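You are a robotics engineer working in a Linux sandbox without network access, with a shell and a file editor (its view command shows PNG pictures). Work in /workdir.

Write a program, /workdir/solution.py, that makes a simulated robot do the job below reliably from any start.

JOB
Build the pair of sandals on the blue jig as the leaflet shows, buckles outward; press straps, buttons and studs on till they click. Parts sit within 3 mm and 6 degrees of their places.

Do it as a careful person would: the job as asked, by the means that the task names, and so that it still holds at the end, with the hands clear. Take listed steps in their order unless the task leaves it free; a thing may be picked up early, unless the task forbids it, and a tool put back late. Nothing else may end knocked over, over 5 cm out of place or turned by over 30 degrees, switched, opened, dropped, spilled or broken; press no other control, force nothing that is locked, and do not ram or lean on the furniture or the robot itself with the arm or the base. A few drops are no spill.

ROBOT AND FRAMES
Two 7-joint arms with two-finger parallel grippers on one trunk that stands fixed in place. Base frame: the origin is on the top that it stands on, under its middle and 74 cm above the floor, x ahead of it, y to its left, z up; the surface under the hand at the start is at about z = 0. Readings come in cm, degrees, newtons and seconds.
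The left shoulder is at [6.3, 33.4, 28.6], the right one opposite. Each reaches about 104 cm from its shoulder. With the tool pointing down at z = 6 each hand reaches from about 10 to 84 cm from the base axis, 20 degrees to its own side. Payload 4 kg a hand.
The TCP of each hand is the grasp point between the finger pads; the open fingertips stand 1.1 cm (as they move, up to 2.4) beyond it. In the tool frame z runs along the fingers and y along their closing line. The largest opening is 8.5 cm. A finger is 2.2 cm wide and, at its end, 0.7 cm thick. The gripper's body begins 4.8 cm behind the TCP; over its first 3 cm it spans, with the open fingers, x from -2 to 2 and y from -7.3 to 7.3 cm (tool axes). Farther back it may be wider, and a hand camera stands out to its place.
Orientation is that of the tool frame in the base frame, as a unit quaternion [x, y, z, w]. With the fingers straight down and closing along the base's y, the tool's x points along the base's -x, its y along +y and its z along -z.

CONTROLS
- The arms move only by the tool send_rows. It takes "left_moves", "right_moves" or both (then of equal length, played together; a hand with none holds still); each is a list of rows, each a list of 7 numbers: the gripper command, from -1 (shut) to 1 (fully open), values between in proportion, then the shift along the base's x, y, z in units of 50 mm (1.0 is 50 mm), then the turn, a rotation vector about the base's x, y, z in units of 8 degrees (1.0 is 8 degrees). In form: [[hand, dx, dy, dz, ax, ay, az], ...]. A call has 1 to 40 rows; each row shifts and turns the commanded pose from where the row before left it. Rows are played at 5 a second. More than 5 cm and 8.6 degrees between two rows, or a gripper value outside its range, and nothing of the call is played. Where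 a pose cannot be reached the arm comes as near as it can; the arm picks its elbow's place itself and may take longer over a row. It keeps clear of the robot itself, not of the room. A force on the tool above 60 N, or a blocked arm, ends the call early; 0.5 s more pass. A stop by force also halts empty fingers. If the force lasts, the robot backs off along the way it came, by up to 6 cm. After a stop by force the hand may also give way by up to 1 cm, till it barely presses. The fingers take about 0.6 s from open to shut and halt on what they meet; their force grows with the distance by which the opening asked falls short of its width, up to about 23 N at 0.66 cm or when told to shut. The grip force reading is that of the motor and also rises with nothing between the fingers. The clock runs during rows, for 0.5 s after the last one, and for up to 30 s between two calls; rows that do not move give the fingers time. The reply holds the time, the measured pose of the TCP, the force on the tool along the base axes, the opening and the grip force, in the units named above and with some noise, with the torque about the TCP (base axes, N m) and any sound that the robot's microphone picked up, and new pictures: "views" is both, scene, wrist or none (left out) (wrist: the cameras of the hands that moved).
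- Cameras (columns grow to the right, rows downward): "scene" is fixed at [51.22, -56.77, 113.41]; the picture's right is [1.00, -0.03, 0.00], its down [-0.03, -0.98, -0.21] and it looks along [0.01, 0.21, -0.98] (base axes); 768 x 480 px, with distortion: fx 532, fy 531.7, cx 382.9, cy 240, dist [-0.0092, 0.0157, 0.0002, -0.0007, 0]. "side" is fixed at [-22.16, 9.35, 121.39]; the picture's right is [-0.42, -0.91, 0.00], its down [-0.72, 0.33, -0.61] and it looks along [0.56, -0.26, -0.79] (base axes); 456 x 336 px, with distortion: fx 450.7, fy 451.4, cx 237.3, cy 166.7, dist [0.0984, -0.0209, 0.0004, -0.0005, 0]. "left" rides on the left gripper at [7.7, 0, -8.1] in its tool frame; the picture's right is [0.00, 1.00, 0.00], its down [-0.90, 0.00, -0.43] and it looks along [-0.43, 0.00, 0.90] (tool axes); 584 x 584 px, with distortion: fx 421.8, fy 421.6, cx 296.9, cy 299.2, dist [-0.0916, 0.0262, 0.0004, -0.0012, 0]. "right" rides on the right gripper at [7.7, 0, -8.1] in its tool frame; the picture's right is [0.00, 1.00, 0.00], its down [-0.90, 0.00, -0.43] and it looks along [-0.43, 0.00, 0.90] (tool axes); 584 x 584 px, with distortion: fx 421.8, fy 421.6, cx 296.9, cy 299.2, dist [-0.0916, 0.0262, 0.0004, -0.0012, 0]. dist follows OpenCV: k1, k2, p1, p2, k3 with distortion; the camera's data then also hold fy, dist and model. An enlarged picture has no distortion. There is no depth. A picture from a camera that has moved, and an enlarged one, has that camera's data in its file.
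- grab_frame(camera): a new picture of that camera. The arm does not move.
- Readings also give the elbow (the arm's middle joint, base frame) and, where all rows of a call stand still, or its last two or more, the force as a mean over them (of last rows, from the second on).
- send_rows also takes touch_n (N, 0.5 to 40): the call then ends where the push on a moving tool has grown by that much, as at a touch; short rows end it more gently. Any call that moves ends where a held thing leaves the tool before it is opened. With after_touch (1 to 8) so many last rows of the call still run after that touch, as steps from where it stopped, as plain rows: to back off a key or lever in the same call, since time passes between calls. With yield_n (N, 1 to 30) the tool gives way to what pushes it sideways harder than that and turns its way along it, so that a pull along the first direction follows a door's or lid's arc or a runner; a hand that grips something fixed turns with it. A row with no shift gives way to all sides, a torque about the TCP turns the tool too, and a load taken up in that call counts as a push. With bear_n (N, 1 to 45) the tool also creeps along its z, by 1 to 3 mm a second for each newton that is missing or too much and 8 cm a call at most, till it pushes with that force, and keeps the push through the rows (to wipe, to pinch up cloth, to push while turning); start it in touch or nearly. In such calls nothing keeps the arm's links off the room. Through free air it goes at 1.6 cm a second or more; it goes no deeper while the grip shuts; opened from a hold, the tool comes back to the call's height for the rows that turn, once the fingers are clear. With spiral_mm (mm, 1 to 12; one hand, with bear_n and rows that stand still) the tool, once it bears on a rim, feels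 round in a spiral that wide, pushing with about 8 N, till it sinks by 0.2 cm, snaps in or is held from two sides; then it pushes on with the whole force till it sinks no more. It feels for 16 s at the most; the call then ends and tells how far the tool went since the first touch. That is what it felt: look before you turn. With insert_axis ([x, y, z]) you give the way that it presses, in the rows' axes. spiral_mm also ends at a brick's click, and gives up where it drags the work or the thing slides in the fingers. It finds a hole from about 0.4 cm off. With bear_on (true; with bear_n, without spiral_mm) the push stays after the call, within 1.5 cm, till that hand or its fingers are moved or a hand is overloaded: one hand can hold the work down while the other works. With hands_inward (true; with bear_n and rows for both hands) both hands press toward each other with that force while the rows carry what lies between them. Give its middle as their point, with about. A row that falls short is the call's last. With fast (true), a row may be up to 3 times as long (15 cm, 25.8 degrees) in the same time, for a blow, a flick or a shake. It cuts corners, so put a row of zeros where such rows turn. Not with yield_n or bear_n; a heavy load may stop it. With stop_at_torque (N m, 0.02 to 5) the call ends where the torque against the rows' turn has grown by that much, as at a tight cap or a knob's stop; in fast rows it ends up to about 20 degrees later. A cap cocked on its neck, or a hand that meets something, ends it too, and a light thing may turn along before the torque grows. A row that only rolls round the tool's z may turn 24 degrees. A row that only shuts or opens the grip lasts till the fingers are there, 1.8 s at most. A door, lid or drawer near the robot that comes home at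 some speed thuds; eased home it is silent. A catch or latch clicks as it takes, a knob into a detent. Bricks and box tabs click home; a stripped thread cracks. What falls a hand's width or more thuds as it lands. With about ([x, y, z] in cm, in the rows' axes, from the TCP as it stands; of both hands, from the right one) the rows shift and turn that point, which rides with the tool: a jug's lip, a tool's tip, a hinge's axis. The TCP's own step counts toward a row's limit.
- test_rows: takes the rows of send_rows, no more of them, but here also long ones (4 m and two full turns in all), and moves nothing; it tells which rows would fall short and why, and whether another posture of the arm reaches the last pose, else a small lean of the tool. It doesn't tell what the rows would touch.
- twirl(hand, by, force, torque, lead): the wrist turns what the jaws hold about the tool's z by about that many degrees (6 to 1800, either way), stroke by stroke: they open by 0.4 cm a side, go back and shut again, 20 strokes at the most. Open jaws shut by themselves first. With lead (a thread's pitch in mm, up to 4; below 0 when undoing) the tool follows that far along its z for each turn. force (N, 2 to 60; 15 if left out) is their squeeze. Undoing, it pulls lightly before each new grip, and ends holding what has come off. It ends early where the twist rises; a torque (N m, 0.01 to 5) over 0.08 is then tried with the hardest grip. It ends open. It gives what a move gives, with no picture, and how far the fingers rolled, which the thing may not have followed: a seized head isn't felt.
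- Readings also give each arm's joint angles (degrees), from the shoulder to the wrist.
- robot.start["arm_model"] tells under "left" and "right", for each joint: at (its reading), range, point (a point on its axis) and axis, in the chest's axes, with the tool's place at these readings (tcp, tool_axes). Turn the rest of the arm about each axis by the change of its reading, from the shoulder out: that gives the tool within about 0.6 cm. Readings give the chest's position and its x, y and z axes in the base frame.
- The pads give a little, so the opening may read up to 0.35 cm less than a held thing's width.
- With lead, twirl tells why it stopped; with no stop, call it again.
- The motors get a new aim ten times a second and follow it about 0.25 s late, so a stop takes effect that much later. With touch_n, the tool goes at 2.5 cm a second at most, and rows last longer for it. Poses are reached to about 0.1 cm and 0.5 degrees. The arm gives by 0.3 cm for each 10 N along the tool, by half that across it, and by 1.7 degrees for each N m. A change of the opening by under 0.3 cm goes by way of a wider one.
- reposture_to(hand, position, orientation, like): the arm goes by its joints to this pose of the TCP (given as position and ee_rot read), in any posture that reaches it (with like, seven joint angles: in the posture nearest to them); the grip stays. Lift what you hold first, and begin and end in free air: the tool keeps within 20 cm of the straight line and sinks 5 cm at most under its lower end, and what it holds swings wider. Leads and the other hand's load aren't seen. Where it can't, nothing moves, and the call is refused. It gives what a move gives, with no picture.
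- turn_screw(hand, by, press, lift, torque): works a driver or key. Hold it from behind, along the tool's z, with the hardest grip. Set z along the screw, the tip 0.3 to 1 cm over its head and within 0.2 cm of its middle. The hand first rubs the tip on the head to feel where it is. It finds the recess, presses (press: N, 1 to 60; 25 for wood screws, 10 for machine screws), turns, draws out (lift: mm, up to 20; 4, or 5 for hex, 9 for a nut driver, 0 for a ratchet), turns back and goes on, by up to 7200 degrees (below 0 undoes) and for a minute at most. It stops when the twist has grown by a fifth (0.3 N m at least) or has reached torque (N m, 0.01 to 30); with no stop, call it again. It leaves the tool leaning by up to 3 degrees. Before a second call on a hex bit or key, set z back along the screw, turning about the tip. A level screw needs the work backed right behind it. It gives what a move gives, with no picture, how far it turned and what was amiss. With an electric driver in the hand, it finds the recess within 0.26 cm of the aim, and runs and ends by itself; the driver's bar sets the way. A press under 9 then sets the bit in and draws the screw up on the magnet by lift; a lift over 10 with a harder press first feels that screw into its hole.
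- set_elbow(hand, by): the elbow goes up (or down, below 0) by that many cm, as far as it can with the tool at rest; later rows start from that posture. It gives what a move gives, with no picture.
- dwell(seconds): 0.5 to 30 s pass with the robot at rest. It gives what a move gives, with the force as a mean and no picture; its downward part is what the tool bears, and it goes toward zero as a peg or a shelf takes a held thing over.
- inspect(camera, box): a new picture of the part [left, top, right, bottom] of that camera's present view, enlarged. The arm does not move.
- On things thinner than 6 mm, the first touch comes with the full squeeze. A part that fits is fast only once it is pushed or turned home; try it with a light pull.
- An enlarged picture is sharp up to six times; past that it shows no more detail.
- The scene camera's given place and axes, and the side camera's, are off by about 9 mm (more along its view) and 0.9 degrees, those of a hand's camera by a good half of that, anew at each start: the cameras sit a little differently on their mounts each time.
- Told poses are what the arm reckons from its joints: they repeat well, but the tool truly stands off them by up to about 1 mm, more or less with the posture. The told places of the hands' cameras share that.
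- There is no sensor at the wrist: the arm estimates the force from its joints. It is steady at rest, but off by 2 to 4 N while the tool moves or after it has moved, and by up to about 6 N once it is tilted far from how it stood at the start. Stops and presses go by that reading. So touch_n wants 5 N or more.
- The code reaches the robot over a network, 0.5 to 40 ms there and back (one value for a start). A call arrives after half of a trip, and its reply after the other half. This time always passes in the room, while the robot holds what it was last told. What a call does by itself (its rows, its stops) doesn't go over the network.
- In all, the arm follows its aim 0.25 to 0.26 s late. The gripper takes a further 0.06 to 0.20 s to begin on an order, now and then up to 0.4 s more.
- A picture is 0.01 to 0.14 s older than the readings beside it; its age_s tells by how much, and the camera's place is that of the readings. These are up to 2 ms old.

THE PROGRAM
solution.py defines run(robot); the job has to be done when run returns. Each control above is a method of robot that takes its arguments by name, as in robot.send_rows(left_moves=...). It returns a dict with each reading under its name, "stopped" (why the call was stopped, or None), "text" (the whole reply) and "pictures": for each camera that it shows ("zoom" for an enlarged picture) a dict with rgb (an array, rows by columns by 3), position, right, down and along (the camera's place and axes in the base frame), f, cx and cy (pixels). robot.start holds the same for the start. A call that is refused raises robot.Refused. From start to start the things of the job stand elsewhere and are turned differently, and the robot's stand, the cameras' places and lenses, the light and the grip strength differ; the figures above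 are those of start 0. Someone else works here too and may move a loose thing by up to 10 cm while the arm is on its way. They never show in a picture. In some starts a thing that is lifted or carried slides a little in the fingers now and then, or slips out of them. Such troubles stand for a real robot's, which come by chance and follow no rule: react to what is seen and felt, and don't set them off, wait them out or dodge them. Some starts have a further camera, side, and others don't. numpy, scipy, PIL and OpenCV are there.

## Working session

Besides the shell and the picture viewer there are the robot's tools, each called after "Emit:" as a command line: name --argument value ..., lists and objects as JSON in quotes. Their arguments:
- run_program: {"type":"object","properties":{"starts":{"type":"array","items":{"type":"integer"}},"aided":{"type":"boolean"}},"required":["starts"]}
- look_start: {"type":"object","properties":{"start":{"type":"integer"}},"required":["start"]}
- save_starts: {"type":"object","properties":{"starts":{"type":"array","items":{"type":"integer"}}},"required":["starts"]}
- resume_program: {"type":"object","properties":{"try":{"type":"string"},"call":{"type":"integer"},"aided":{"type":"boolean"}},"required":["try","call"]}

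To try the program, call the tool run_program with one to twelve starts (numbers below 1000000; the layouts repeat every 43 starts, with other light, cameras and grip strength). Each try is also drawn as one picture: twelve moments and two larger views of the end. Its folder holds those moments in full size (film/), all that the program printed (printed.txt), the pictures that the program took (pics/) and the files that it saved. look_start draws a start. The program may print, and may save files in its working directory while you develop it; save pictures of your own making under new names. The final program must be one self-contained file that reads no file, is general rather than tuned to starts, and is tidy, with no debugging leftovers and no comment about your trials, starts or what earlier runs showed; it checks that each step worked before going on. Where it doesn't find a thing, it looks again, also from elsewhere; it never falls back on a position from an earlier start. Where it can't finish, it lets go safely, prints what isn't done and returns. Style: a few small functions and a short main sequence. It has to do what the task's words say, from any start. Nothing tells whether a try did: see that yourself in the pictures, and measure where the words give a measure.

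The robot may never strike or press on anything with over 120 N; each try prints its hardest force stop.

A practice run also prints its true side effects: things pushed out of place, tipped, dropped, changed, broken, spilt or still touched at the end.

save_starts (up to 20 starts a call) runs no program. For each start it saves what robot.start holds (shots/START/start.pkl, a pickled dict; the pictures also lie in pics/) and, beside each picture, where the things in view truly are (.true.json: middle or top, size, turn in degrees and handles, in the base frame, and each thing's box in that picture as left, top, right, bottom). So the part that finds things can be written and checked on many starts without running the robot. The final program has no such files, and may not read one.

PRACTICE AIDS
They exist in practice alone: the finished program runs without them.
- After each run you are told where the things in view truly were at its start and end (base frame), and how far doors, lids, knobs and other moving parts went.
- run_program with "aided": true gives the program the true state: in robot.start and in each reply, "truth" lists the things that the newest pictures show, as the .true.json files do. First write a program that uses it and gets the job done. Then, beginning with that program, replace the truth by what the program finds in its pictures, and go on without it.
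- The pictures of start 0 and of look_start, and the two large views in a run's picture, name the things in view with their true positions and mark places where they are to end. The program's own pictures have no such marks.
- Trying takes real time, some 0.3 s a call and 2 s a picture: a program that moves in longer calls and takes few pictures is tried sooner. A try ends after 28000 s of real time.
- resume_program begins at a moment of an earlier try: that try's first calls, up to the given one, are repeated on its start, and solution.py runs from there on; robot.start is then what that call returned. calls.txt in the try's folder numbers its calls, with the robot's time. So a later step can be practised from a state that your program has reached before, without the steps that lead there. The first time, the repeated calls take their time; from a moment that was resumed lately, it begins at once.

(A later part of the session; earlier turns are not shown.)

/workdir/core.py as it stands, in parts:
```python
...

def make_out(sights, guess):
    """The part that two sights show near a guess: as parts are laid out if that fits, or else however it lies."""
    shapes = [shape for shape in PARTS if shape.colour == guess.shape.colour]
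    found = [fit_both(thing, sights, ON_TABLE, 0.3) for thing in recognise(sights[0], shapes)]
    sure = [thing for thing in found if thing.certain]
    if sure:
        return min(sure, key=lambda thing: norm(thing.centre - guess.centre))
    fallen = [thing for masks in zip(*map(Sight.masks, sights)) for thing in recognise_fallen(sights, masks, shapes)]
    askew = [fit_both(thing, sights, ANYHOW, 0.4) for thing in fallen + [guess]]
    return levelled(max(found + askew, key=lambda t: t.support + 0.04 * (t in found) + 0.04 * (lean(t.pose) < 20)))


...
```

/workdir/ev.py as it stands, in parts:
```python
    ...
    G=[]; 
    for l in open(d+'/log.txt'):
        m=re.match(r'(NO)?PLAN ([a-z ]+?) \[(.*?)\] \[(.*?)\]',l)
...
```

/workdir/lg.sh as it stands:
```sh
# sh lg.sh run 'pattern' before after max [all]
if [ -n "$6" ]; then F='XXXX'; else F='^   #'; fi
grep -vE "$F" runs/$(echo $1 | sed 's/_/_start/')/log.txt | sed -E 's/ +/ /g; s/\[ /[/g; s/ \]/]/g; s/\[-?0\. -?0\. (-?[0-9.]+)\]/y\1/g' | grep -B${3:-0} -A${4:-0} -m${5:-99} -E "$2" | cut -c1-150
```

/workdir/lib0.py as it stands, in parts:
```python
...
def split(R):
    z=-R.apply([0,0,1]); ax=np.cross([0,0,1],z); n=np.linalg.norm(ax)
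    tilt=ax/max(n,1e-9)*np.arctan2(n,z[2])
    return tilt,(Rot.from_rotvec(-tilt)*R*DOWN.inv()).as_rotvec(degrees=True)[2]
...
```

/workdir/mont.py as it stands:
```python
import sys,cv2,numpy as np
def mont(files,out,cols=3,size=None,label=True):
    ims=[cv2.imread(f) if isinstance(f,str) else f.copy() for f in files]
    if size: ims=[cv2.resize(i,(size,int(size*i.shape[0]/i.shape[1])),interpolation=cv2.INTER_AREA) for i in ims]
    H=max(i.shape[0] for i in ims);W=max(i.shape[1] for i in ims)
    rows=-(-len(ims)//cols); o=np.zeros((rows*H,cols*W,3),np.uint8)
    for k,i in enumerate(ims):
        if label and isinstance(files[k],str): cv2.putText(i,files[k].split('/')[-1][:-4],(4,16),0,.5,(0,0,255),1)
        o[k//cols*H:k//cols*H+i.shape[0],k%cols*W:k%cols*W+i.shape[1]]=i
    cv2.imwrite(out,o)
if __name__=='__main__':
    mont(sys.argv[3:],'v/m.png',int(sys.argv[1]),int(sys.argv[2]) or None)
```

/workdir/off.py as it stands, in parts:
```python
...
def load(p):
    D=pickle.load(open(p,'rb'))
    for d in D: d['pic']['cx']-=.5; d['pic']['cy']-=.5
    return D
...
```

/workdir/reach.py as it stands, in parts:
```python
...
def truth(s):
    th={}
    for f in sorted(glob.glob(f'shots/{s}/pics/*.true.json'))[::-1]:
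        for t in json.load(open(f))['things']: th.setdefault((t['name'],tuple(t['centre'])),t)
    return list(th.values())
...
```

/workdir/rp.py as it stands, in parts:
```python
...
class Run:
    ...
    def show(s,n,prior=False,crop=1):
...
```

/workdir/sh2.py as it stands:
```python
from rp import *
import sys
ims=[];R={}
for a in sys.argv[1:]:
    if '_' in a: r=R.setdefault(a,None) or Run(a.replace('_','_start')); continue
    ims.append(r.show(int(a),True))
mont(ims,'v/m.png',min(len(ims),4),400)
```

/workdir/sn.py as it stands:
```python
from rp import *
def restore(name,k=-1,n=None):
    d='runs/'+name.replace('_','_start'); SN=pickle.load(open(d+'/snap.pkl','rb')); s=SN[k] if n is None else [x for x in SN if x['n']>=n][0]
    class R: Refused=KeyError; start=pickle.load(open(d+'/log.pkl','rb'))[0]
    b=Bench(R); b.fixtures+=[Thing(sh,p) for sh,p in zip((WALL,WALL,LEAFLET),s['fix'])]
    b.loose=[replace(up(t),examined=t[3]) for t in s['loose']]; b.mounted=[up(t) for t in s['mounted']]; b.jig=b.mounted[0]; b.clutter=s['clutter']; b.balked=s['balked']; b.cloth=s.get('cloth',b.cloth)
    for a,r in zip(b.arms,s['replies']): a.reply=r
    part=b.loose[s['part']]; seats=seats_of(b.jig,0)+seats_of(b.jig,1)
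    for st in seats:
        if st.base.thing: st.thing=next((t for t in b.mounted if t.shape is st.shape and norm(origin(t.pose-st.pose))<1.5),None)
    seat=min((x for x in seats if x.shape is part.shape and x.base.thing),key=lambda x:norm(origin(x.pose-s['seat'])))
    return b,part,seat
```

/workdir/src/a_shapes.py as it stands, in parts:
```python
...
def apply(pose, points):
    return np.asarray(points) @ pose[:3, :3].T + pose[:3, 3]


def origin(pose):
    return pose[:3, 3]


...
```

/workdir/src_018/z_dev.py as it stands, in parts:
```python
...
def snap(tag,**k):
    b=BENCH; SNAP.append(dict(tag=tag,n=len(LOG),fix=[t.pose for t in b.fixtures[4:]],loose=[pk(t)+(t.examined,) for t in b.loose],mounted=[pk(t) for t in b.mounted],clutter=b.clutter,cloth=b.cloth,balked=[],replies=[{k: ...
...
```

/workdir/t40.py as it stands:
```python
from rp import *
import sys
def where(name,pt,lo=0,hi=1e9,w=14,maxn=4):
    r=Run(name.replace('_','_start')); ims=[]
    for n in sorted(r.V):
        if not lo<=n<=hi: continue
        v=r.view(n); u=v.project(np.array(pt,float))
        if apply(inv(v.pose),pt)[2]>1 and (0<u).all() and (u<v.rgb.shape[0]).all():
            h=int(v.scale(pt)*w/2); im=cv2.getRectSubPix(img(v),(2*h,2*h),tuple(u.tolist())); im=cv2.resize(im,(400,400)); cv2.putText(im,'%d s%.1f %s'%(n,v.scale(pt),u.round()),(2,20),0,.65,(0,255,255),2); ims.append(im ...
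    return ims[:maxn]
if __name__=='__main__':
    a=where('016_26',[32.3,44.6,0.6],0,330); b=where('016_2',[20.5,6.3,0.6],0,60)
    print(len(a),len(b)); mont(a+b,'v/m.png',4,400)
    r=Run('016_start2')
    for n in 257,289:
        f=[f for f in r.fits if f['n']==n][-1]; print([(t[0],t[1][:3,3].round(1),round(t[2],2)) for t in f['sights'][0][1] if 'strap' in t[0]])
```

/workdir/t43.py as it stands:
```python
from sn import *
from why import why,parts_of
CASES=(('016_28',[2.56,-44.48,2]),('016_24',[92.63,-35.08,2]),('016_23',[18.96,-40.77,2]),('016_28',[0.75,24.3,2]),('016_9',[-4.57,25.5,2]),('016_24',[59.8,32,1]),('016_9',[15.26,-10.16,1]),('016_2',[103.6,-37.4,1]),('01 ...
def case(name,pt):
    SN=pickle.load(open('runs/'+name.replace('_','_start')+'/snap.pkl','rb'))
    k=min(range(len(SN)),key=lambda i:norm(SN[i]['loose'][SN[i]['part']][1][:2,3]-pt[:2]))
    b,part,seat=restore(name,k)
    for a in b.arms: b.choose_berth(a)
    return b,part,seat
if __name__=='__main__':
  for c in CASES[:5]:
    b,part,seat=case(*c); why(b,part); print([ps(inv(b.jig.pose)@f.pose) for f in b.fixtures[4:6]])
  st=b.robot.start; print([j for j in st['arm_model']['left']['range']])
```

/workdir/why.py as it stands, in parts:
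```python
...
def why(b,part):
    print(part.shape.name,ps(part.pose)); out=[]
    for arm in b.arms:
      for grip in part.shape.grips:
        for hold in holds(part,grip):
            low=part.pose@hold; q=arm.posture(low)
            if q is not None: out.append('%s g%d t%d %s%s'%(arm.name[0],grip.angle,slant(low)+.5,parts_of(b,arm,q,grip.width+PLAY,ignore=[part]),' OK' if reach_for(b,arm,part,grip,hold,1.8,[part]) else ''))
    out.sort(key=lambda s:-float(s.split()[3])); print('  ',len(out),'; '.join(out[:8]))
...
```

```bash
cd /workdir && python3 sh2.py 018_2 715 717 720 725 727 729
```

```text
(no output)
```

View /workdir/v/m.png

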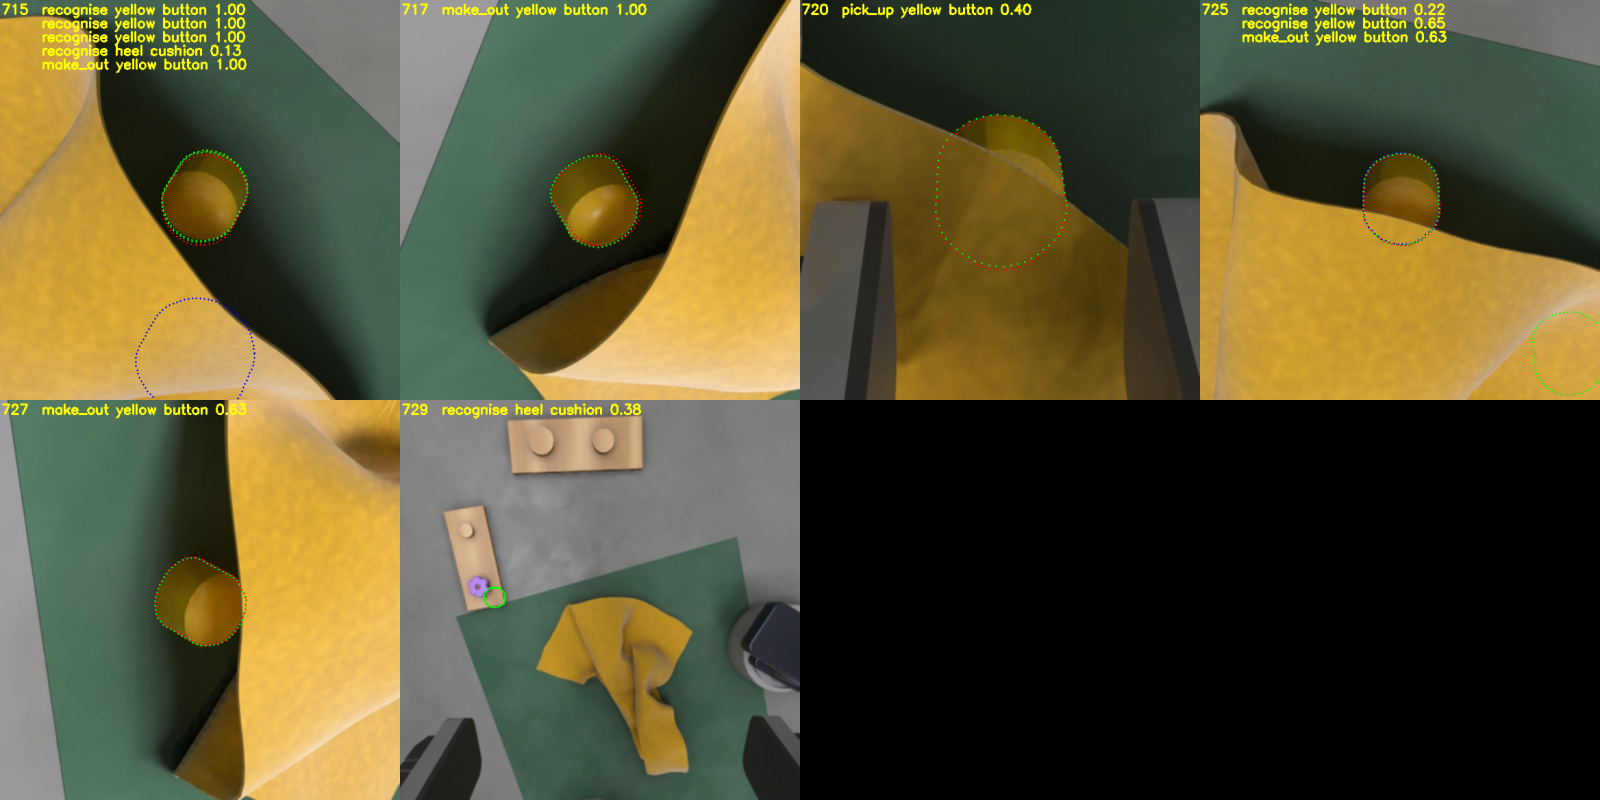

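```bash
cd /workdir && sh lg.sh 018_2 'PLAN yellow button' 16 0 1 | cut -c1-110; cat > t67.py <<'EOF'
from sn import *
from reach import truth
seen=set()
for d in sorted(glob.glob('runs/01[6-8]_*'))[::-1]:
    SN=pickle.load(open(d+'/snap.pkl','rb')) if os.path.exists(d+'/snap.pkl') else []
    if not SN or d[14:] in seen or 'cloth' not in SN[0]: continue
    seen.add(d[14:]); c=SN[0]['cloth']
    print(d[14:],len(c),len(c) and sorted((round(norm(c[:,:2]-t['centre'][:2],axis=1).min(),1),t['name']) for t in truth(int(d[14:])))[:2])
EOF
python3 t67.py; python3 - <<'EOF'
import cv2,glob
from mont import mont
ims=[]
for s in range(30):
    f=glob.glob(f'/workdir/shots/{s}/pics/*scene.png')[0]; im=cv2.imread(f); im=cv2.resize(im,(320,200),interpolation=cv2.INTER_AREA); cv2.putText(im,str(s),(2,20),0,.65,(0,255,255),2); ims.append(im)
import numpy as np
cv2.imwrite('/workdir/v/m.png',np.vstack([np.hstack(ims[i:i+5]) for i in range(0,30,5)]))
EOF
```

```text
 INS green button OK #626 [-0.01 -0.01] 0.04/4<snap>
 see #633 #635 yellow stud (0.61) -> yellow button [71.48 -51.14 0.8] [129.1 -16.5 -67.2] 0.28 cpu 2.3
 see #637 #639 yellow stud (0.97) -> yellow stud [103.56 -23.61 0.] y6.8 0.00 cpu 0.1
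 see #642 #644 yellow stud (1.00) -> yellow stud [56.97 -0.91 -0.] y1.5 1.00 cpu 0.2
 see #658 #660 yellow button (0.34) -> yellow stud [33.65 12.29 1.66] [96.8 -22.5 124.2] 0.31 cpu 2.3
 see #662 #664 yellow button (0.33) -> yellow button [75.76 -44.69 0.13] [2.5 16.4 2.4] 0.12 cpu 0.1
 see #666 #668 yellow button (0.25) -> yellow button [20.43 6.23 0.] y2.3 0.51 cpu 0.5
 see #670 #672 yellow button (0.22) -> yellow button [28.42 -9.05 -0.13] [29.6 26.3 82.7] 0.30 cpu 2.7
 see #686 #688 yellow button (0.80) -> yellow button [67.42 -52.52 -0.08] [-0.4 7. -14.6] 0.23 cpu 2.8
 see #690 #692 yellow button (0.61) -> yellow button [30.82 11.14 -0.01] [-8.6 14.3 20.4] 0.34 cpu 2.1
 see #694 #696 yellow button (0.32) -> yellow button [4.39 5.1 -0.] y0. 0.00 cpu 0.1
 see #699 #701 heel cushion (0.50) -> heel cushion [84.31 -44.2 -0.2] [12.1 -15.3 -2.5] 0.26 cpu 2.9
 see #703 #705 yellow button (0.27) -> yellow button [34.24 -5.76 -0.18] [63.6 26.7 -146.] 0.27 cpu 2.6
 see #707 #709 yellow button (0.21) -> yellow button [28.28 -8.66 1.12] [134.3 -6.8 94.] 0.29 cpu 2.3
 see #711 #713 yellow button (0.18) -> heel cushion [33.75 13.11 0.34] [87.7 25.4 -50.2] 0.33 cpu 3.1
 see #715 #717 yellow button (0.00) -> yellow button [20.43 6.21 -0.] y3. 1.00 cpu 0.2
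PLAN yellow button [20.43 6.21 -0.] y3. 1.0 right tilt 0 cost 292 11 home cpu 2.9
8 138 [(np.float64(10.0), 'small flower'), (np.float64(12.3), 'left heel strap')]
5 129 [(np.float64(3.9), 'flower button'), (np.float64(6.1), 'left toe strap')]
4 115 [(np.float64(9.4), 'left toe strap'), (np.float64(10.5), 'strap stud')]
26 116 [(np.float64(1.8), 'heel cushion'), (np.float64(8.0), 'left middle strap')]
21 138 [(np.float64(3.8), 'heel cushion'), (np.float64(6.5), 'left middle strap')]
2 144 [(np.float64(0.7), 'flower button'), (np.float64(9.5), 'heel cushion')]
14 126 [(np.float64(5.5), 'small flower'), (np.float64(8.2), 'left heel strap')]
13 137 [(np.float64(9.0), 'left heel strap'), (np.float64(16.7), 'left middle strap')]
12 128 [(np.float64(5.9), 'small flower'), (np.float64(11.1), 'left heel strap')]
10 139 [(np.float64(7.6), 'small flower'), (np.float64(9.7), 'flower button')]
1 130 [(np.float64(12.0), 'small flower'), (np.float64(14.4), 'left middle strap')]
28 126 [(np.float64(5.6), 'left toe strap'), (np.float64(13.2), 'left heel strap')]
```

View /workdir/v/m.png

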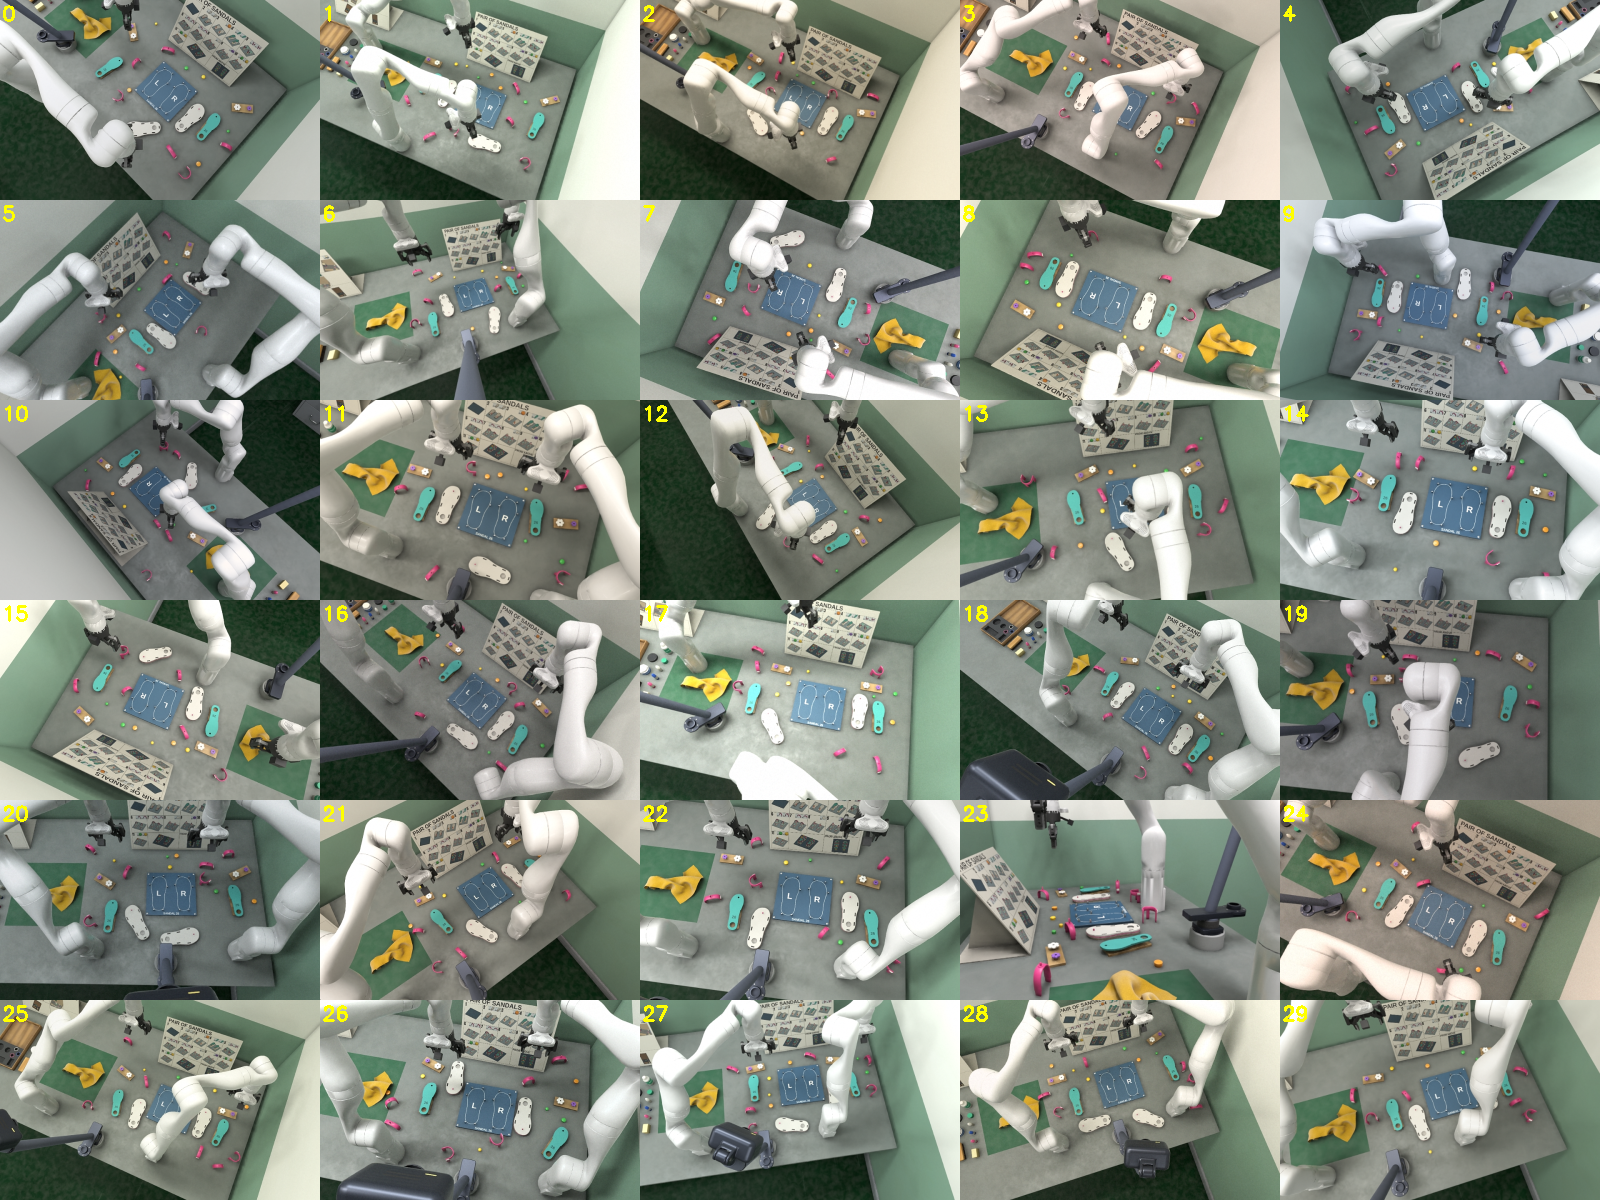

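```bash
cd /workdir && cat > t68.py <<'EOF'
from t43 import *
from t40 import where
ims=[]
for c in (('018_2',[86.9,-47.1,1.1]),('018_1',[91,-45.6,1]),('018_14',[40.3,-47.1,.3]),('018_12',None),('018_8',None)):
    if c[1] is None:
        l=[l for l in open('runs/'+c[0].replace('_','_start')+'/log.txt') if l.startswith('NOPLAN')][0]; print(l)
        c=(c[0],list(map(float,l.split('[')[1].split(']')[0].split())))
    b,part,seat=case(*c); why(b,part); print('   jig frame',apply(inv(b.jig.pose),part.centre))
    r=Run(c[0].replace('_','_start')); f=[f for f in r.fits if f['who']=='make_out' and norm(f['b'][1][:3,3]-origin(part.pose))<.5][:2]
    ims+=[r.show(x['n']) for x in f]
mont(ims,'v/m.png',4,400)
EOF
python3 t68.py; cat mc.txt
```

```text
small flower [ 87.24 -46.7    0.74] [ 0.  -0.  35.6]
   20 r g0 t30 4.5 table OK; r g30 t20 4.4 h-wall OK; r g60 t40 4.2 h-wall OK; r g0 t40 4.0 h-leaflet OK; r g60 t49 3.5 table OK; r g60 t30 3.4 h-wall OK; r g0 t30 3.3 h-wall OK; r g60 t30 3.3 h-wall OK
   jig frame [37.22 10.43  0.99]
small flower [ 90.94 -45.7    0.  ] [-0.  -0.  -2.6]
   14 r g60 t40 4.0 table OK; r g60 t30 3.1 green stud OK; r g60 t49 2.8 table OK; r g60 t30 1.6 h-wall OK; r g60 t58 1.1 table OK; r g120 t49 1.1 h-wall OK; r g120 t58 1.1 table OK; r g60 t40 0.9 green stud OK
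   jig frame [39.17 13.67  0.25]
small flower [ 40.31 -47.24   0.38] [178.7   0.2  26. ]
   112 l g0 t58 -1.6 h-wall; r g0 t58 -1.6 h-wall; l g0 t49 -1.7 h-wall; l g0 t49 -1.7 h-wall; r g60 t58 -1.8 h-wall; r g60 t49 -1.9 h-wall; r g60 t49 -1.9 h-wall; r g30 t20 -2.1 h-wall
   jig frame [44.72  6.92  0.13]
NOPLAN right middle strap [100.58 -23.83   0.88] [ 90.   -9.7 176.1]

right middle strap [100.58 -23.83   0.88] [ 90.   -9.7 176.1]
   152 r g126 t45 0.2 table OK; r g126 t48 -0.1 table OK; r g126 t48 -0.1 table OK; r g126 t45 -0.5 h-leaflet; r g120 t50 -0.7 h-leaflet; r g120 t51 -0.7 table; r g120 t50 -0.8 h-leaflet; r g120 t50 -0.8 h-leaflet
   jig frame [38.49 38.38  0.88]
NOPLAN yellow button [48.82 -5.28  0.95] [ 117.1   -3.6 -133. ]

yellow button [48.82 -5.28  0.95] [ 117.1   -3.6 -133. ]
   437 l g45 t42 -0.1 jig OK; l g45 t42 -0.1 jig OK; l g45 t42 -0.1 jig OK; l g45 t43 -0.1 jig OK; l g45 t42 -0.1 jig OK; l g45 t42 -0.1 jig OK; l g45 t42 -0.1 jig OK; l g45 t43 -0.1 jig OK
   jig frame [-9.81 12.42  0.68]
```

View /workdir/v/m.png

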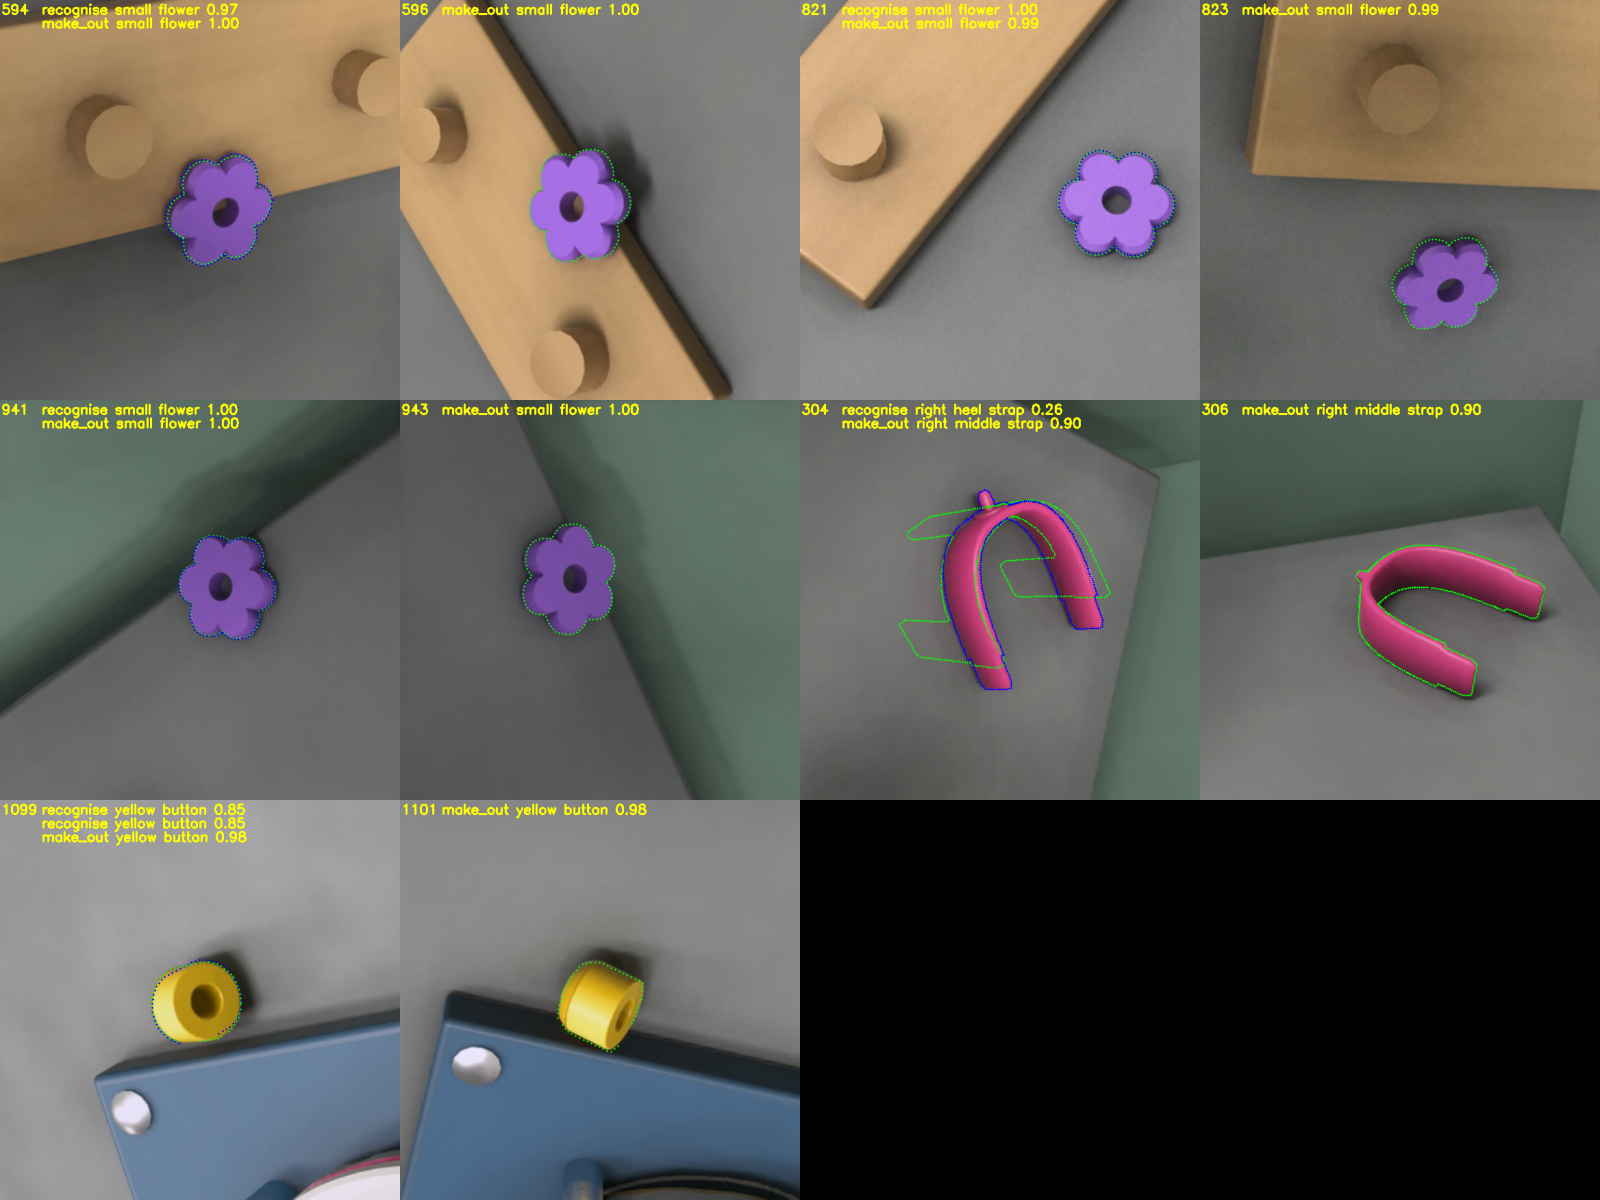

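```bash
cd /workdir && sh lg.sh 018_1 'DROP heel cu' 0 26 1 | grep -E 'see|PLAN|Not|DROP|FLIP'; echo; sh lg.sh 018_14 'Not done.*large' 14 0 1| grep -E 'see|PLAN|Not|DROP|FLIP'; echo; sh lg.sh 018_10 'Not done.*toe' 30 0 1| grep -E 'see|PLAN|Not|DROP|FLIP'; sh lg.sh 018_10 'INS large' 2 0 9; cat mc.txt
```

```text
! DROP heel cushion
 see #117 #119 heel cushion (1.00) -> yellow stud [58.44 -23.98 1.29] [5.2 15.7 4.4] 0.76 cpu 5.5
 see #123 #125 heel cushion (0.98) -> heel cushion [67.49 -12.29 -0.] y-1. 0.99 cpu 0.2
 FLIP #127 heel cushion False [0] 
PLAN heel cushion [67.49 -12.29 -0.] y-1. 0.99 right tilt 0 cost 14 12 home cpu 0.3
 see #151 #153 yellow button (0.67) -> yellow stud [73.97 -55.84 -1.4] [99.7 -3.2 -145.7] 0.17 cpu 2.2
 see #155 #157 yellow button (1.00) -> yellow button [55.67 -0.68 -0.] y-0.3 1.00 cpu 0.1
 see #159 #161 yellow stud (1.00) -> yellow stud [50.08 3.04 -0.] y-0.9 1.00 cpu 0.2
 see #165 #167 yellow button (1.00) -> yellow button [108.88 -16.89 0.] y14. 0.00 cpu 0.1
 see #181 #183 heel cushion (1.00) -> heel cushion [58.24 -23.58 1.77] [95.7 -6. 31.4] 0.77 cpu 5.4
 see #185 #187 yellow button (0.19) -> yellow stud [96.2 -42.53 -0.] y4.7 0.25 cpu 2.8
 see #189 #191 yellow stud (0.25) -> yellow button [27.25 -5.09 -4.81] [92.9 -21.2 -66.2] 0.44 cpu 3.3
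 see #193 #195 yellow button (0.31) -> yellow stud [41.37 7.52 0.] y-0.5 0.35 cpu 3.1
 see #197 #199 yellow button (0.32) -> yellow button [31.99 -6.15 0.69] [19.6 -10.4 2.9] 0.00 cpu 0.1
 see #201 #203 yellow button (0.35) -> yellow button [25.68 -6.49 2.48] [123.5 -14.7 103.5] 0.77 cpu 5.1
 see #205 #207 yellow stud (0.40) -> yellow button [33.36 11.72 -0.] y1.8 0.27 cpu 3.5
 see #209 #211 yellow button (0.45) -> yellow stud [96.47 -40.18 -0.] y18.2 0.36 cpu 2.8
 see #213 #215 yellow stud (0.48) -> heel cushion [87.07 -39.1 0.33] [85.6 -21.4 82.1] 0.36 cpu 2.3

 see #815 #817 large flower (0.20) -> large flower [-0.98 2.6 1.7] y0. 0.00 cpu 2.8
 see #819 #821 large flower (0.14) -> left sole [28.76 31.75 0.] y89.4 0.08 cpu 2.6
 see #823 #826 large flower (0.00) -> left sole [4.98 57.63 0.] y70. 0.00 cpu 2.6
 see #828 #830 large flower (0.00) -> large flower [5.44 37.74 1.7] y48.2 0.00 cpu 2.6
 see #832 #834 large flower (0.00) -> right sole [12.87 44.02 -1.39] [2.4 9.2 9.6] 0.10 cpu 2.5
 see #836 #838 large flower (0.00) -> left sole [61.67 42.39 0.] y10. 0.00 cpu 2.4
 see #840 #842 large flower (0.00) -> right sole [26.38 31.64 -0.] y114.4 0.01 cpu 2.5
 see #856 #858 right sole (0.06) -> right sole [-3.94 54.32 1.75] [-9.3 -7.4 175.2] 0.02 cpu 3.0
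 see #862 #864 left sole (0.20) -> right sole [8.2 31.69 0.] y130.4 0.03 cpu 2.7
 see #866 #868 large flower (0.32) -> left sole [32.65 35.49 -0.] y-9.7 0.04 cpu 3.5
 see #870 #872 large flower (0.26) -> large flower [35.45 39.8 0.48] [-13. -10.1 -5.3] 0.07 cpu 2.8
 see #874 #876 large flower (0.25) -> large flower [51.99 9.92 2.89] [118.7 -13.8 -2.5] 0.25 cpu 3.3
 see #878 #880 large flower (0.00) -> large flower [10.16 34.78 1.7] y10.9 0.10 cpu 2.8
 see #882 #884 large flower (0.00) -> left sole [52.7 -2.74 0.] y65.5 0.00 cpu 2.7
Not done (dev): ['large flower'] the large flower is nowhere to be seen

 see #376 #378 left toe strap (0.88) -> left toe strap [37.82 6.88 -0.] y109.1 0.95 cpu 0.4
PLAN left toe strap [37.82 6.88 -0.] y109.1 0.95 right tilt 0 cost 20 27 home cpu 0.1
! DROP left toe strap
 see #392 #394 left toe strap (1.00) -> left toe strap [38.26 6.43 0.55] [-3.1 8.4 109.] 0.00 cpu 0.2
 see #398 #400 right toe strap (0.83) -> right toe strap [87.7 -21.9 -0.] y93.2 0.88 cpu 0.3
PLAN right toe strap [87.7 -21.9 -0.] y93.2 0.88 right tilt 20 cost 252 139 home cpu 0.0
! DROP right toe strap
 see #414 #416 right toe strap (1.00) -> right toe strap [85.17 -21.13 1.17] [-11.9 -16.9 94.4] 0.00 cpu 0.1
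 see #420 #422 left heel strap (0.33) -> left toe strap [58.57 -3.73 0.84] [90. 7.6 -104.4] 0.71 cpu 7.3
PLAN left toe strap [58.57 -3.73 0.84] [90. 7.6 -104.4] 0.71 right tilt 41 cost 215 283 RELAY [47.78 -47.54 -0.] y180. cpu 1.4
 see #451 #453 left toe strap (1.00) -> left toe strap [47.75 -47.44 -0.] y0.7 0.87 cpu 0.5
PLAN left toe strap [47.75 -47.44 -0.] y-179.3 0.87 right tilt 0 cost 27 18 home cpu 0.1
Not done (dev): ['right toe strap'] the right toe strap is nowhere to be seen
 load #538 y0. y0. 0.94
 fit #538 aim_at left toe strap [0.04 -0.06 -0.] y0.3 0.94
 INS large flower MISS #538 [-0. -0.02] 1.53/2
 load #543 y0. y-0. 0.93
 fit #543 aim_at left toe strap [0.03 -0.05 -0.] y0.3 0.93
 INS large flower MISS #543 [0.02 -0.05] 1.54/1
 load #548 [0.05 -0.04 0.] y0.2 0.59
 fit #548 aim_at left toe strap [0.03 -0.05 -0.] y0.3 0.91
 INS large flower MISS #548 [-0.09 0.03] 1.52/2
 load #553 [0.04 0.02 0.] y0.4 0.76
 fit #553 aim_at left toe strap [0.02 -0.08 0.] y0.3 0.95
 INS large flower MISS #553 [-0.09 -0.02] 1.52/1
 load #558 [0. 0.01 0.] y0.2 0.68
 fit #558 aim_at left toe strap [0.02 -0.06 -0.] y0.3 0.92
 INS large flower MISS #558 [-0.04 -0.01] 1.53/2
 load #563 y-0. y0. 0.79
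 fit #563 aim_at left toe strap [0.03 -0.05 -0.] y0.3 0.91
 INS large flower MISS #563 [-0.08 -0.06] 1.51/2
 load #568 y0. y-0. 0.67
 fit #568 aim_at left toe strap [0.01 -0.06 -0.] y0.4 0.94
 INS large flower MISS #568 [-0.05 -0.05] 1.48/2
 load #573 y0. y0. 0.69
 fit #573 aim_at left toe strap [0.02 -0.06 -0.] y0.3 0.89
 INS large flower OK #573 [-0.04 0.] -0.11/0
```

```bash
cd /workdir && python3 sh2.py 018_1 117 119 181 183 201 203 018_14 874 876 018_10 538 548 558 573; sh lg.sh 018_14 'PLAN large' 2 0 9 | grep -E 'PLAN|see|FLIP'; sh lg.sh 018_10 'DROP large' 0 12 1
```

```text
 see #456 #458 large flower (1.00) -> large flower [46.86 -34.99 1.7] y27.9 0.97 cpu 0.2
PLAN large flower [46.86 -34.99 1.7] y27.9 0.97 right tilt 0 cost 22 67 home cpu 0.7
 see #483 #485 large flower (0.97) -> large flower [37.42 34.42 1.7] y10.9 0.89 cpu 0.1
PLAN large flower [37.42 34.42 1.7] y10.9 0.89 left tilt 0 cost 28 69 home cpu 0.6
 FLIP #505 large flower True [180] 
PLAN large flower [34. 31.22 0.52] [178.6 -2.7 36.8] 0.86 left tilt 40 cost 1694 486 RELAY [49.25 19.26 1.51] [-69.4 -58.3 -2.7] cpu 2.6
 see #682 #684 large flower (0.00) -> large flower [10.26 34.23 1.7] y46.5 0.06 cpu 4.1
 see #686 #688 large flower (0.69) -> large flower [48.61 19.81 1.54] [90.9 -80.4 16.7] 0.72 cpu 4.9
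PLAN large flower [48.61 19.81 1.54] [90.9 -80.4 16.7] 0.72 right tilt 44 cost 367 501 RELAY [19.18 21.4 -0.] y-135. cpu 3.4
 FLIP #718 large flower True [180] 
PLAN large flower [19.35 21.32 0.58] [177.1 0.5 49.1] 0.95 right tilt 40 cost 1585 476 RELAY [51.21 9.26 1.5] [78.1 0. 180.] cpu 3.0
! DROP large flower
Setback: the large flower slipped out of the fingers.
 see #514 #516 large flower (1.00) -> large flower [24.86 5.66 1.15] y23.8 0.14 cpu 3.3
 see #520 #522 large flower (1.00) -> large flower [77.6 -34.97 1.54] y-98. 0.99 cpu 3.7
 fit #524 shows_underside large flower [0.02 -0.04 0.] y-0.5 0.99
 FLIP #524 large flower False [0] 
PLAN large flower [77.6 -34.97 1.54] y-98. 0.99 right tilt 0 cost 48 77 home cpu 0.5
 fit #527 pick_up large flower [0.2 -0.07 0.] y-0.3 1.00
 load #530 [0.09 -0.08 0.] y0.2 0.89
 load #536 y0. y0. 0.92
 load #538 y0. y0. 0.94
 fit #538 aim_at left toe strap [0.04 -0.06 -0.] y0.3 0.94
 INS large flower MISS #538 [-0. -0.02] 1.53/2
```

View /workdir/v/m.png

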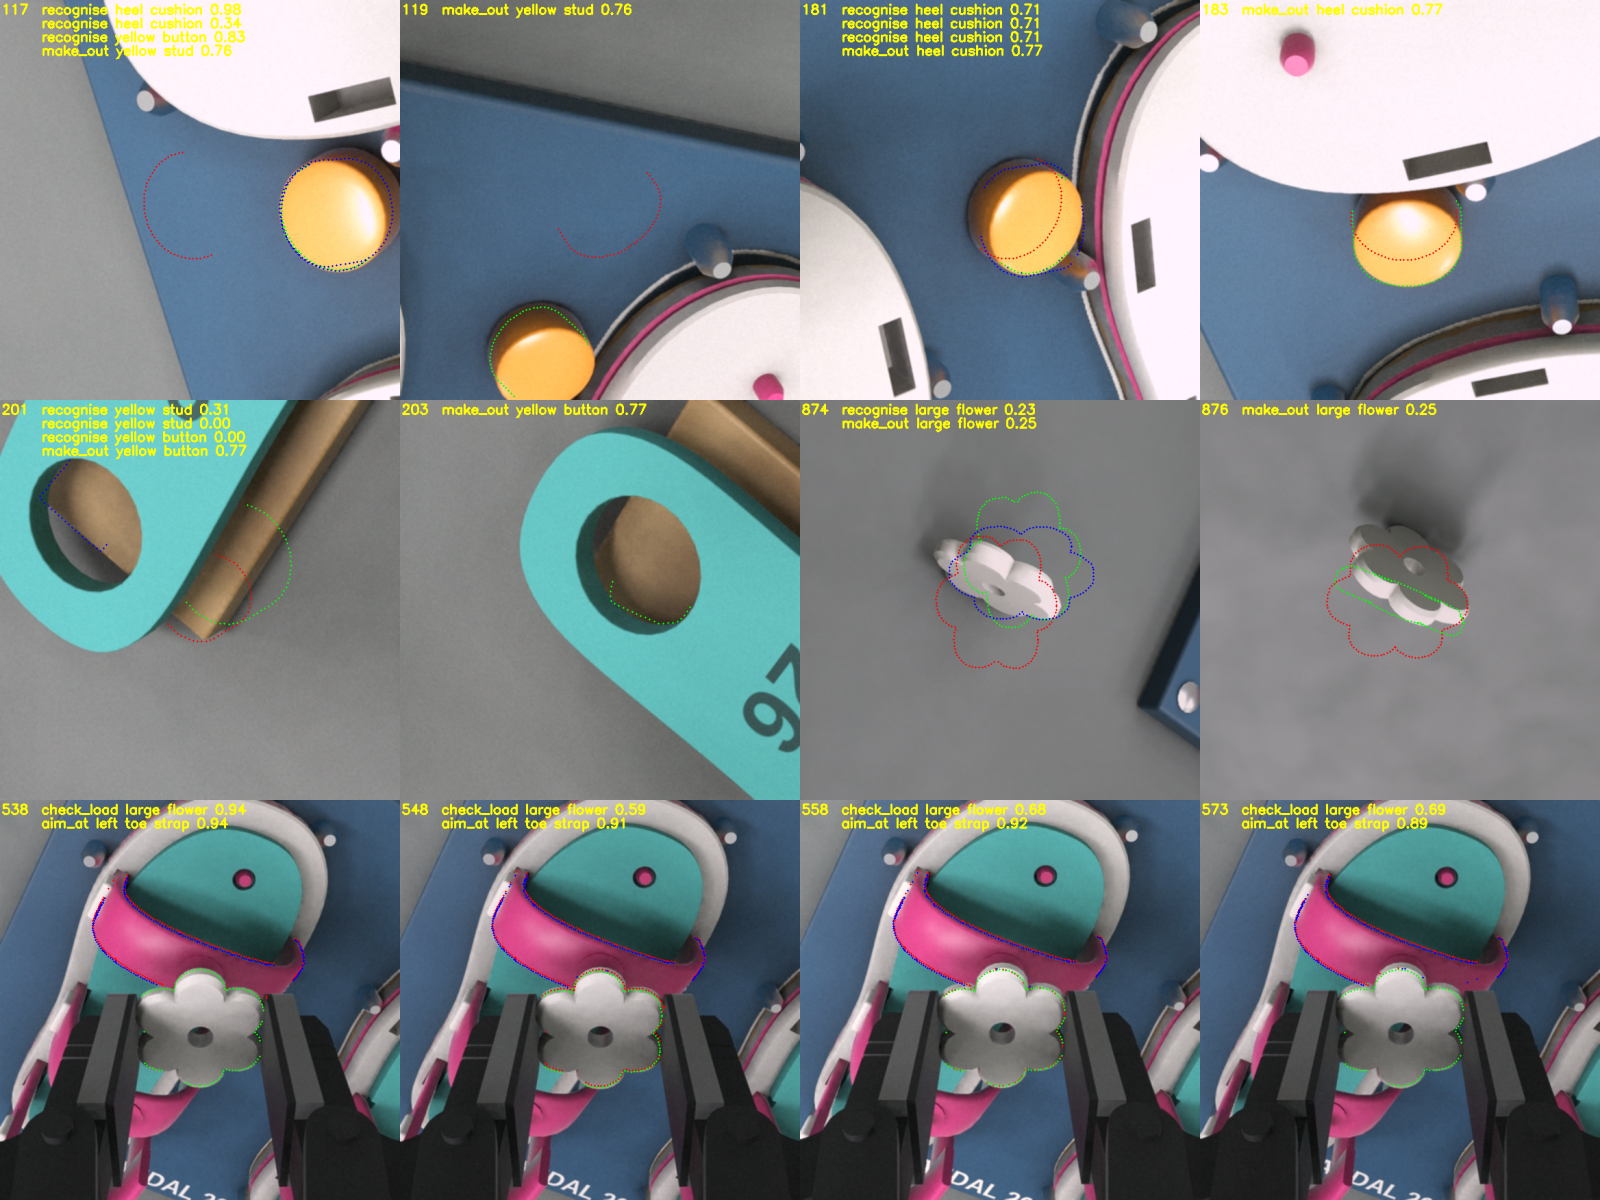

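```bash
cd /workdir && cat > t69.py <<'EOF'
import glob,re
for d in sorted(glob.glob('runs/01[3-9]_*')):
    try: L=open(d+'/log.txt').read().split('\n')
    except FileNotFoundError: L=open(d+'/printed.txt').read().split('\n')
    for i,l in enumerate(L):
        if 'slipped out' in l:
            j=max(k for k in range(i) if L[k].startswith('PLAN'))
            seg=L[j:i]
            if any('! DROP' in x for x in seg): continue
            mv=[x for x in seg if x.startswith('   #')]
            g=[k for k,x in enumerate(seg) if x.startswith('  load')]
            mv=[re.match(r'\s+#\d+ t(\d+) (\w+) \w p\[(.*?)\].*gap (-?[\d.]+)(.*)',x) for x in seg[(g or [1])[0]-1:] if x.startswith('   #')]
            k=next((k for k,m in enumerate(mv) if float(m[4])<.15 or 'left the' in m[5]),0)
            print(d[5:],L[j][5:L[j].index('[')],'call',k,'dt',int(mv[k][1])-int(mv[0][1]),' '.join(mv[0][3].split()),'->',' '.join(mv[k][3].split()))
EOF
python3 t69.py; cat mc.txt; sh lg.sh 018_1 'see #213' 0 22 1 | grep -E 'see|PLAN|Not|DROP|FLIP' | grep -E 'cushion|Not| 5[0-9]\.|\[5'
```

```text
015_start0 heel cushion  call 2 dt 6 68.62 -64.71 3.18 -> 57.13 -38.61 13.89
015_start7 left sole  call 1 dt 3 16.48 -16.48 2.48 -> 16.52 -16.45 13.
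015_start7 left footbed  call 1 dt 2 17.54 -0.55 4.04 -> 17.55 -0.52 12.95
015_start7 left middle strap  call 1 dt 2 10.6 3.58 8.67 -> 10.61 3.71 16.88
016_start15 large flower  call 1 dt 2 34.84 -26.83 2.62 -> 34.76 -26.81 12.99
016_start2 left heel strap  call 1 dt 3 38.55 -17.75 4.84 -> 38.6 -17.84 15.47
016_start2 right toe strap  call 1 dt 2 94.86 -37.45 7.16 -> 90.2 -39.99 14.66
016_start2 large flower  call 2 dt 6 85.67 -43.79 4.21 -> 65.51 -24.94 13.68
016_start2 large flower  call 1 dt 3 67.24 -20.06 2.84 -> 62.83 -19.89 12.18
016_start20 left middle strap  call 6 dt 15 56.79 35.42 2.89 -> 57.44 26.16 10.06
016_start20 left middle strap  call 1 dt 2 58.07 23.43 2.7 -> 59.54 23.46 12.56
016_start23 right sole  call 2 dt 5 26.7 -52.62 2.53 -> 27.12 -38.7 12.98
016_start23 right footbed  call 2 dt 6 23.35 -64.38 4.13 -> 28.17 -43.63 12.94
016_start23 small flower  call 4 dt 12 40.63 -67.37 3.13 -> 58.27 -6.03 17.06
016_start24 left middle strap  call 1 dt 1 54.16 26.05 2.71 -> 54.01 25.84 4.66
016_start26 left sole  call 2 dt 6 50.32 16.59 2.51 -> 38.05 9.85 13.42
016_start26 small flower  call 2 dt 6 42.4 -40.66 4.19 -> 37.84 -8.87 12.95
017_start2 large flower  call 4 dt 12 85.29 -42.91 4.12 -> 33.37 -74.3 11.63
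017_start21 large flower  call 4 dt 9 47.96 -5.75 3.94 -> 50.42 3.55 12.69
017_start21 yellow button  call 1 dt 2 56.46 -2.24 2.59 -> 52.24 3.08 13.22
017_start21 yellow stud  call 3 dt 7 49.66 -23.34 2.55 -> 51.55 -0.91 13.9
017_start26 small flower  call 3 dt 6 38.24 35.96 2.42 -> 47.64 18.23 12.5
017_start26 yellow button  call 2 dt 6 51.37 7.1 2.47 -> 24.88 10.41 10.36
017_start5 heel cushion  call 6 dt 24 22.51 16. 2.55 -> 40.33 -59.54 3.06
017_start5 large flower  call 4 dt 10 39.86 -60.91 2.53 -> 47.37 -40.58 31.83
017_start5 yellow stud  call 4 dt 11 39.43 13.22 2.55 -> 48.65 -21.76 31.6
018_start2 left sole  call 2 dt 4 26.2 -28.47 2.47 -> 33.56 -28.95 13.14
018_start21 left sole  call 4 dt 8 12.99 -19.39 2.53 -> 30.53 -26.26 11.7
018_start21 left toe strap  call 2 dt 4 36.99 -12.31 2.86 -> 37.83 -24.5 13.34
018_start21 green button  call 2 dt 4 17.34 -44.44 2.79 -> 25.06 -40.65 12.45
018_start26 left sole  call 1 dt 2 50.4 15.32 2.53 -> 50.46 15.36 12.03
018_start26 right sole  call 4 dt 8 35.71 -19. 3.09 -> 34.22 -14.79 13.58
018_start26 right footbed  call 1 dt 2 20.05 -32.56 4.14 -> 21.2 -33.16 13.08
018_start5 right footbed  call 4 dt 7 57.01 -45.23 4.08 -> 47.02 -25.48 12.93
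018_start5 green stud  call 8 dt 13 49.55 2.14 2.56 -> 44.17 9.8 12.34
 see #213 #215 yellow stud (0.48) -> heel cushion [87.07 -39.1 0.33] [85.6 -21.4 82.1] 0.36 cpu 2.3
 see #221 #223 heel cushion (0.28) -> yellow button [74.4 -51.33 -1.25] [54.5 13.5 -83.9] 0.19 cpu 3.7
 see #225 #227 yellow button (0.56) -> heel cushion [71.05 -53.53 0.] y-7.6 0.27 cpu 2.2
 see #229 #231 yellow stud (0.56) -> yellow stud [41.16 7.55 0.01] [6. 5.6 53.] 0.33 cpu 2.8
 see #237 #239 heel cushion (0.11) -> yellow button [35.94 13.16 -0.] y-6.6 0.13 cpu 2.7
 see #241 #243 heel cushion (0.77) -> yellow stud [58.29 -24.12 1.48] [42. -4.5 97.6] 0.85 cpu 6.4
 see #259 #261 heel cushion (1.00) -> yellow stud [58.48 -24.14 1.27] [1.9 12.4 27.] 0.76 cpu 8.5
 see #275 #277 heel cushion (0.48) -> yellow button [25.89 -6.35 -4.52] [91.9 32.3 -64.7] 0.35 cpu 5.6
 see #303 #305 heel cushion (0.27) -> yellow button [73.95 -51.83 0.39] [142.5 6.3 123.7] 0.37 cpu 1.9
 see #311 #313 yellow button (0.56) -> heel cushion [72.6 -54.36 -1.05] [112.2 3.2 -141.] 0.47 cpu 3.6
Not done (dev): ['heel cushion'] the heel cushion is nowhere to be seen
```

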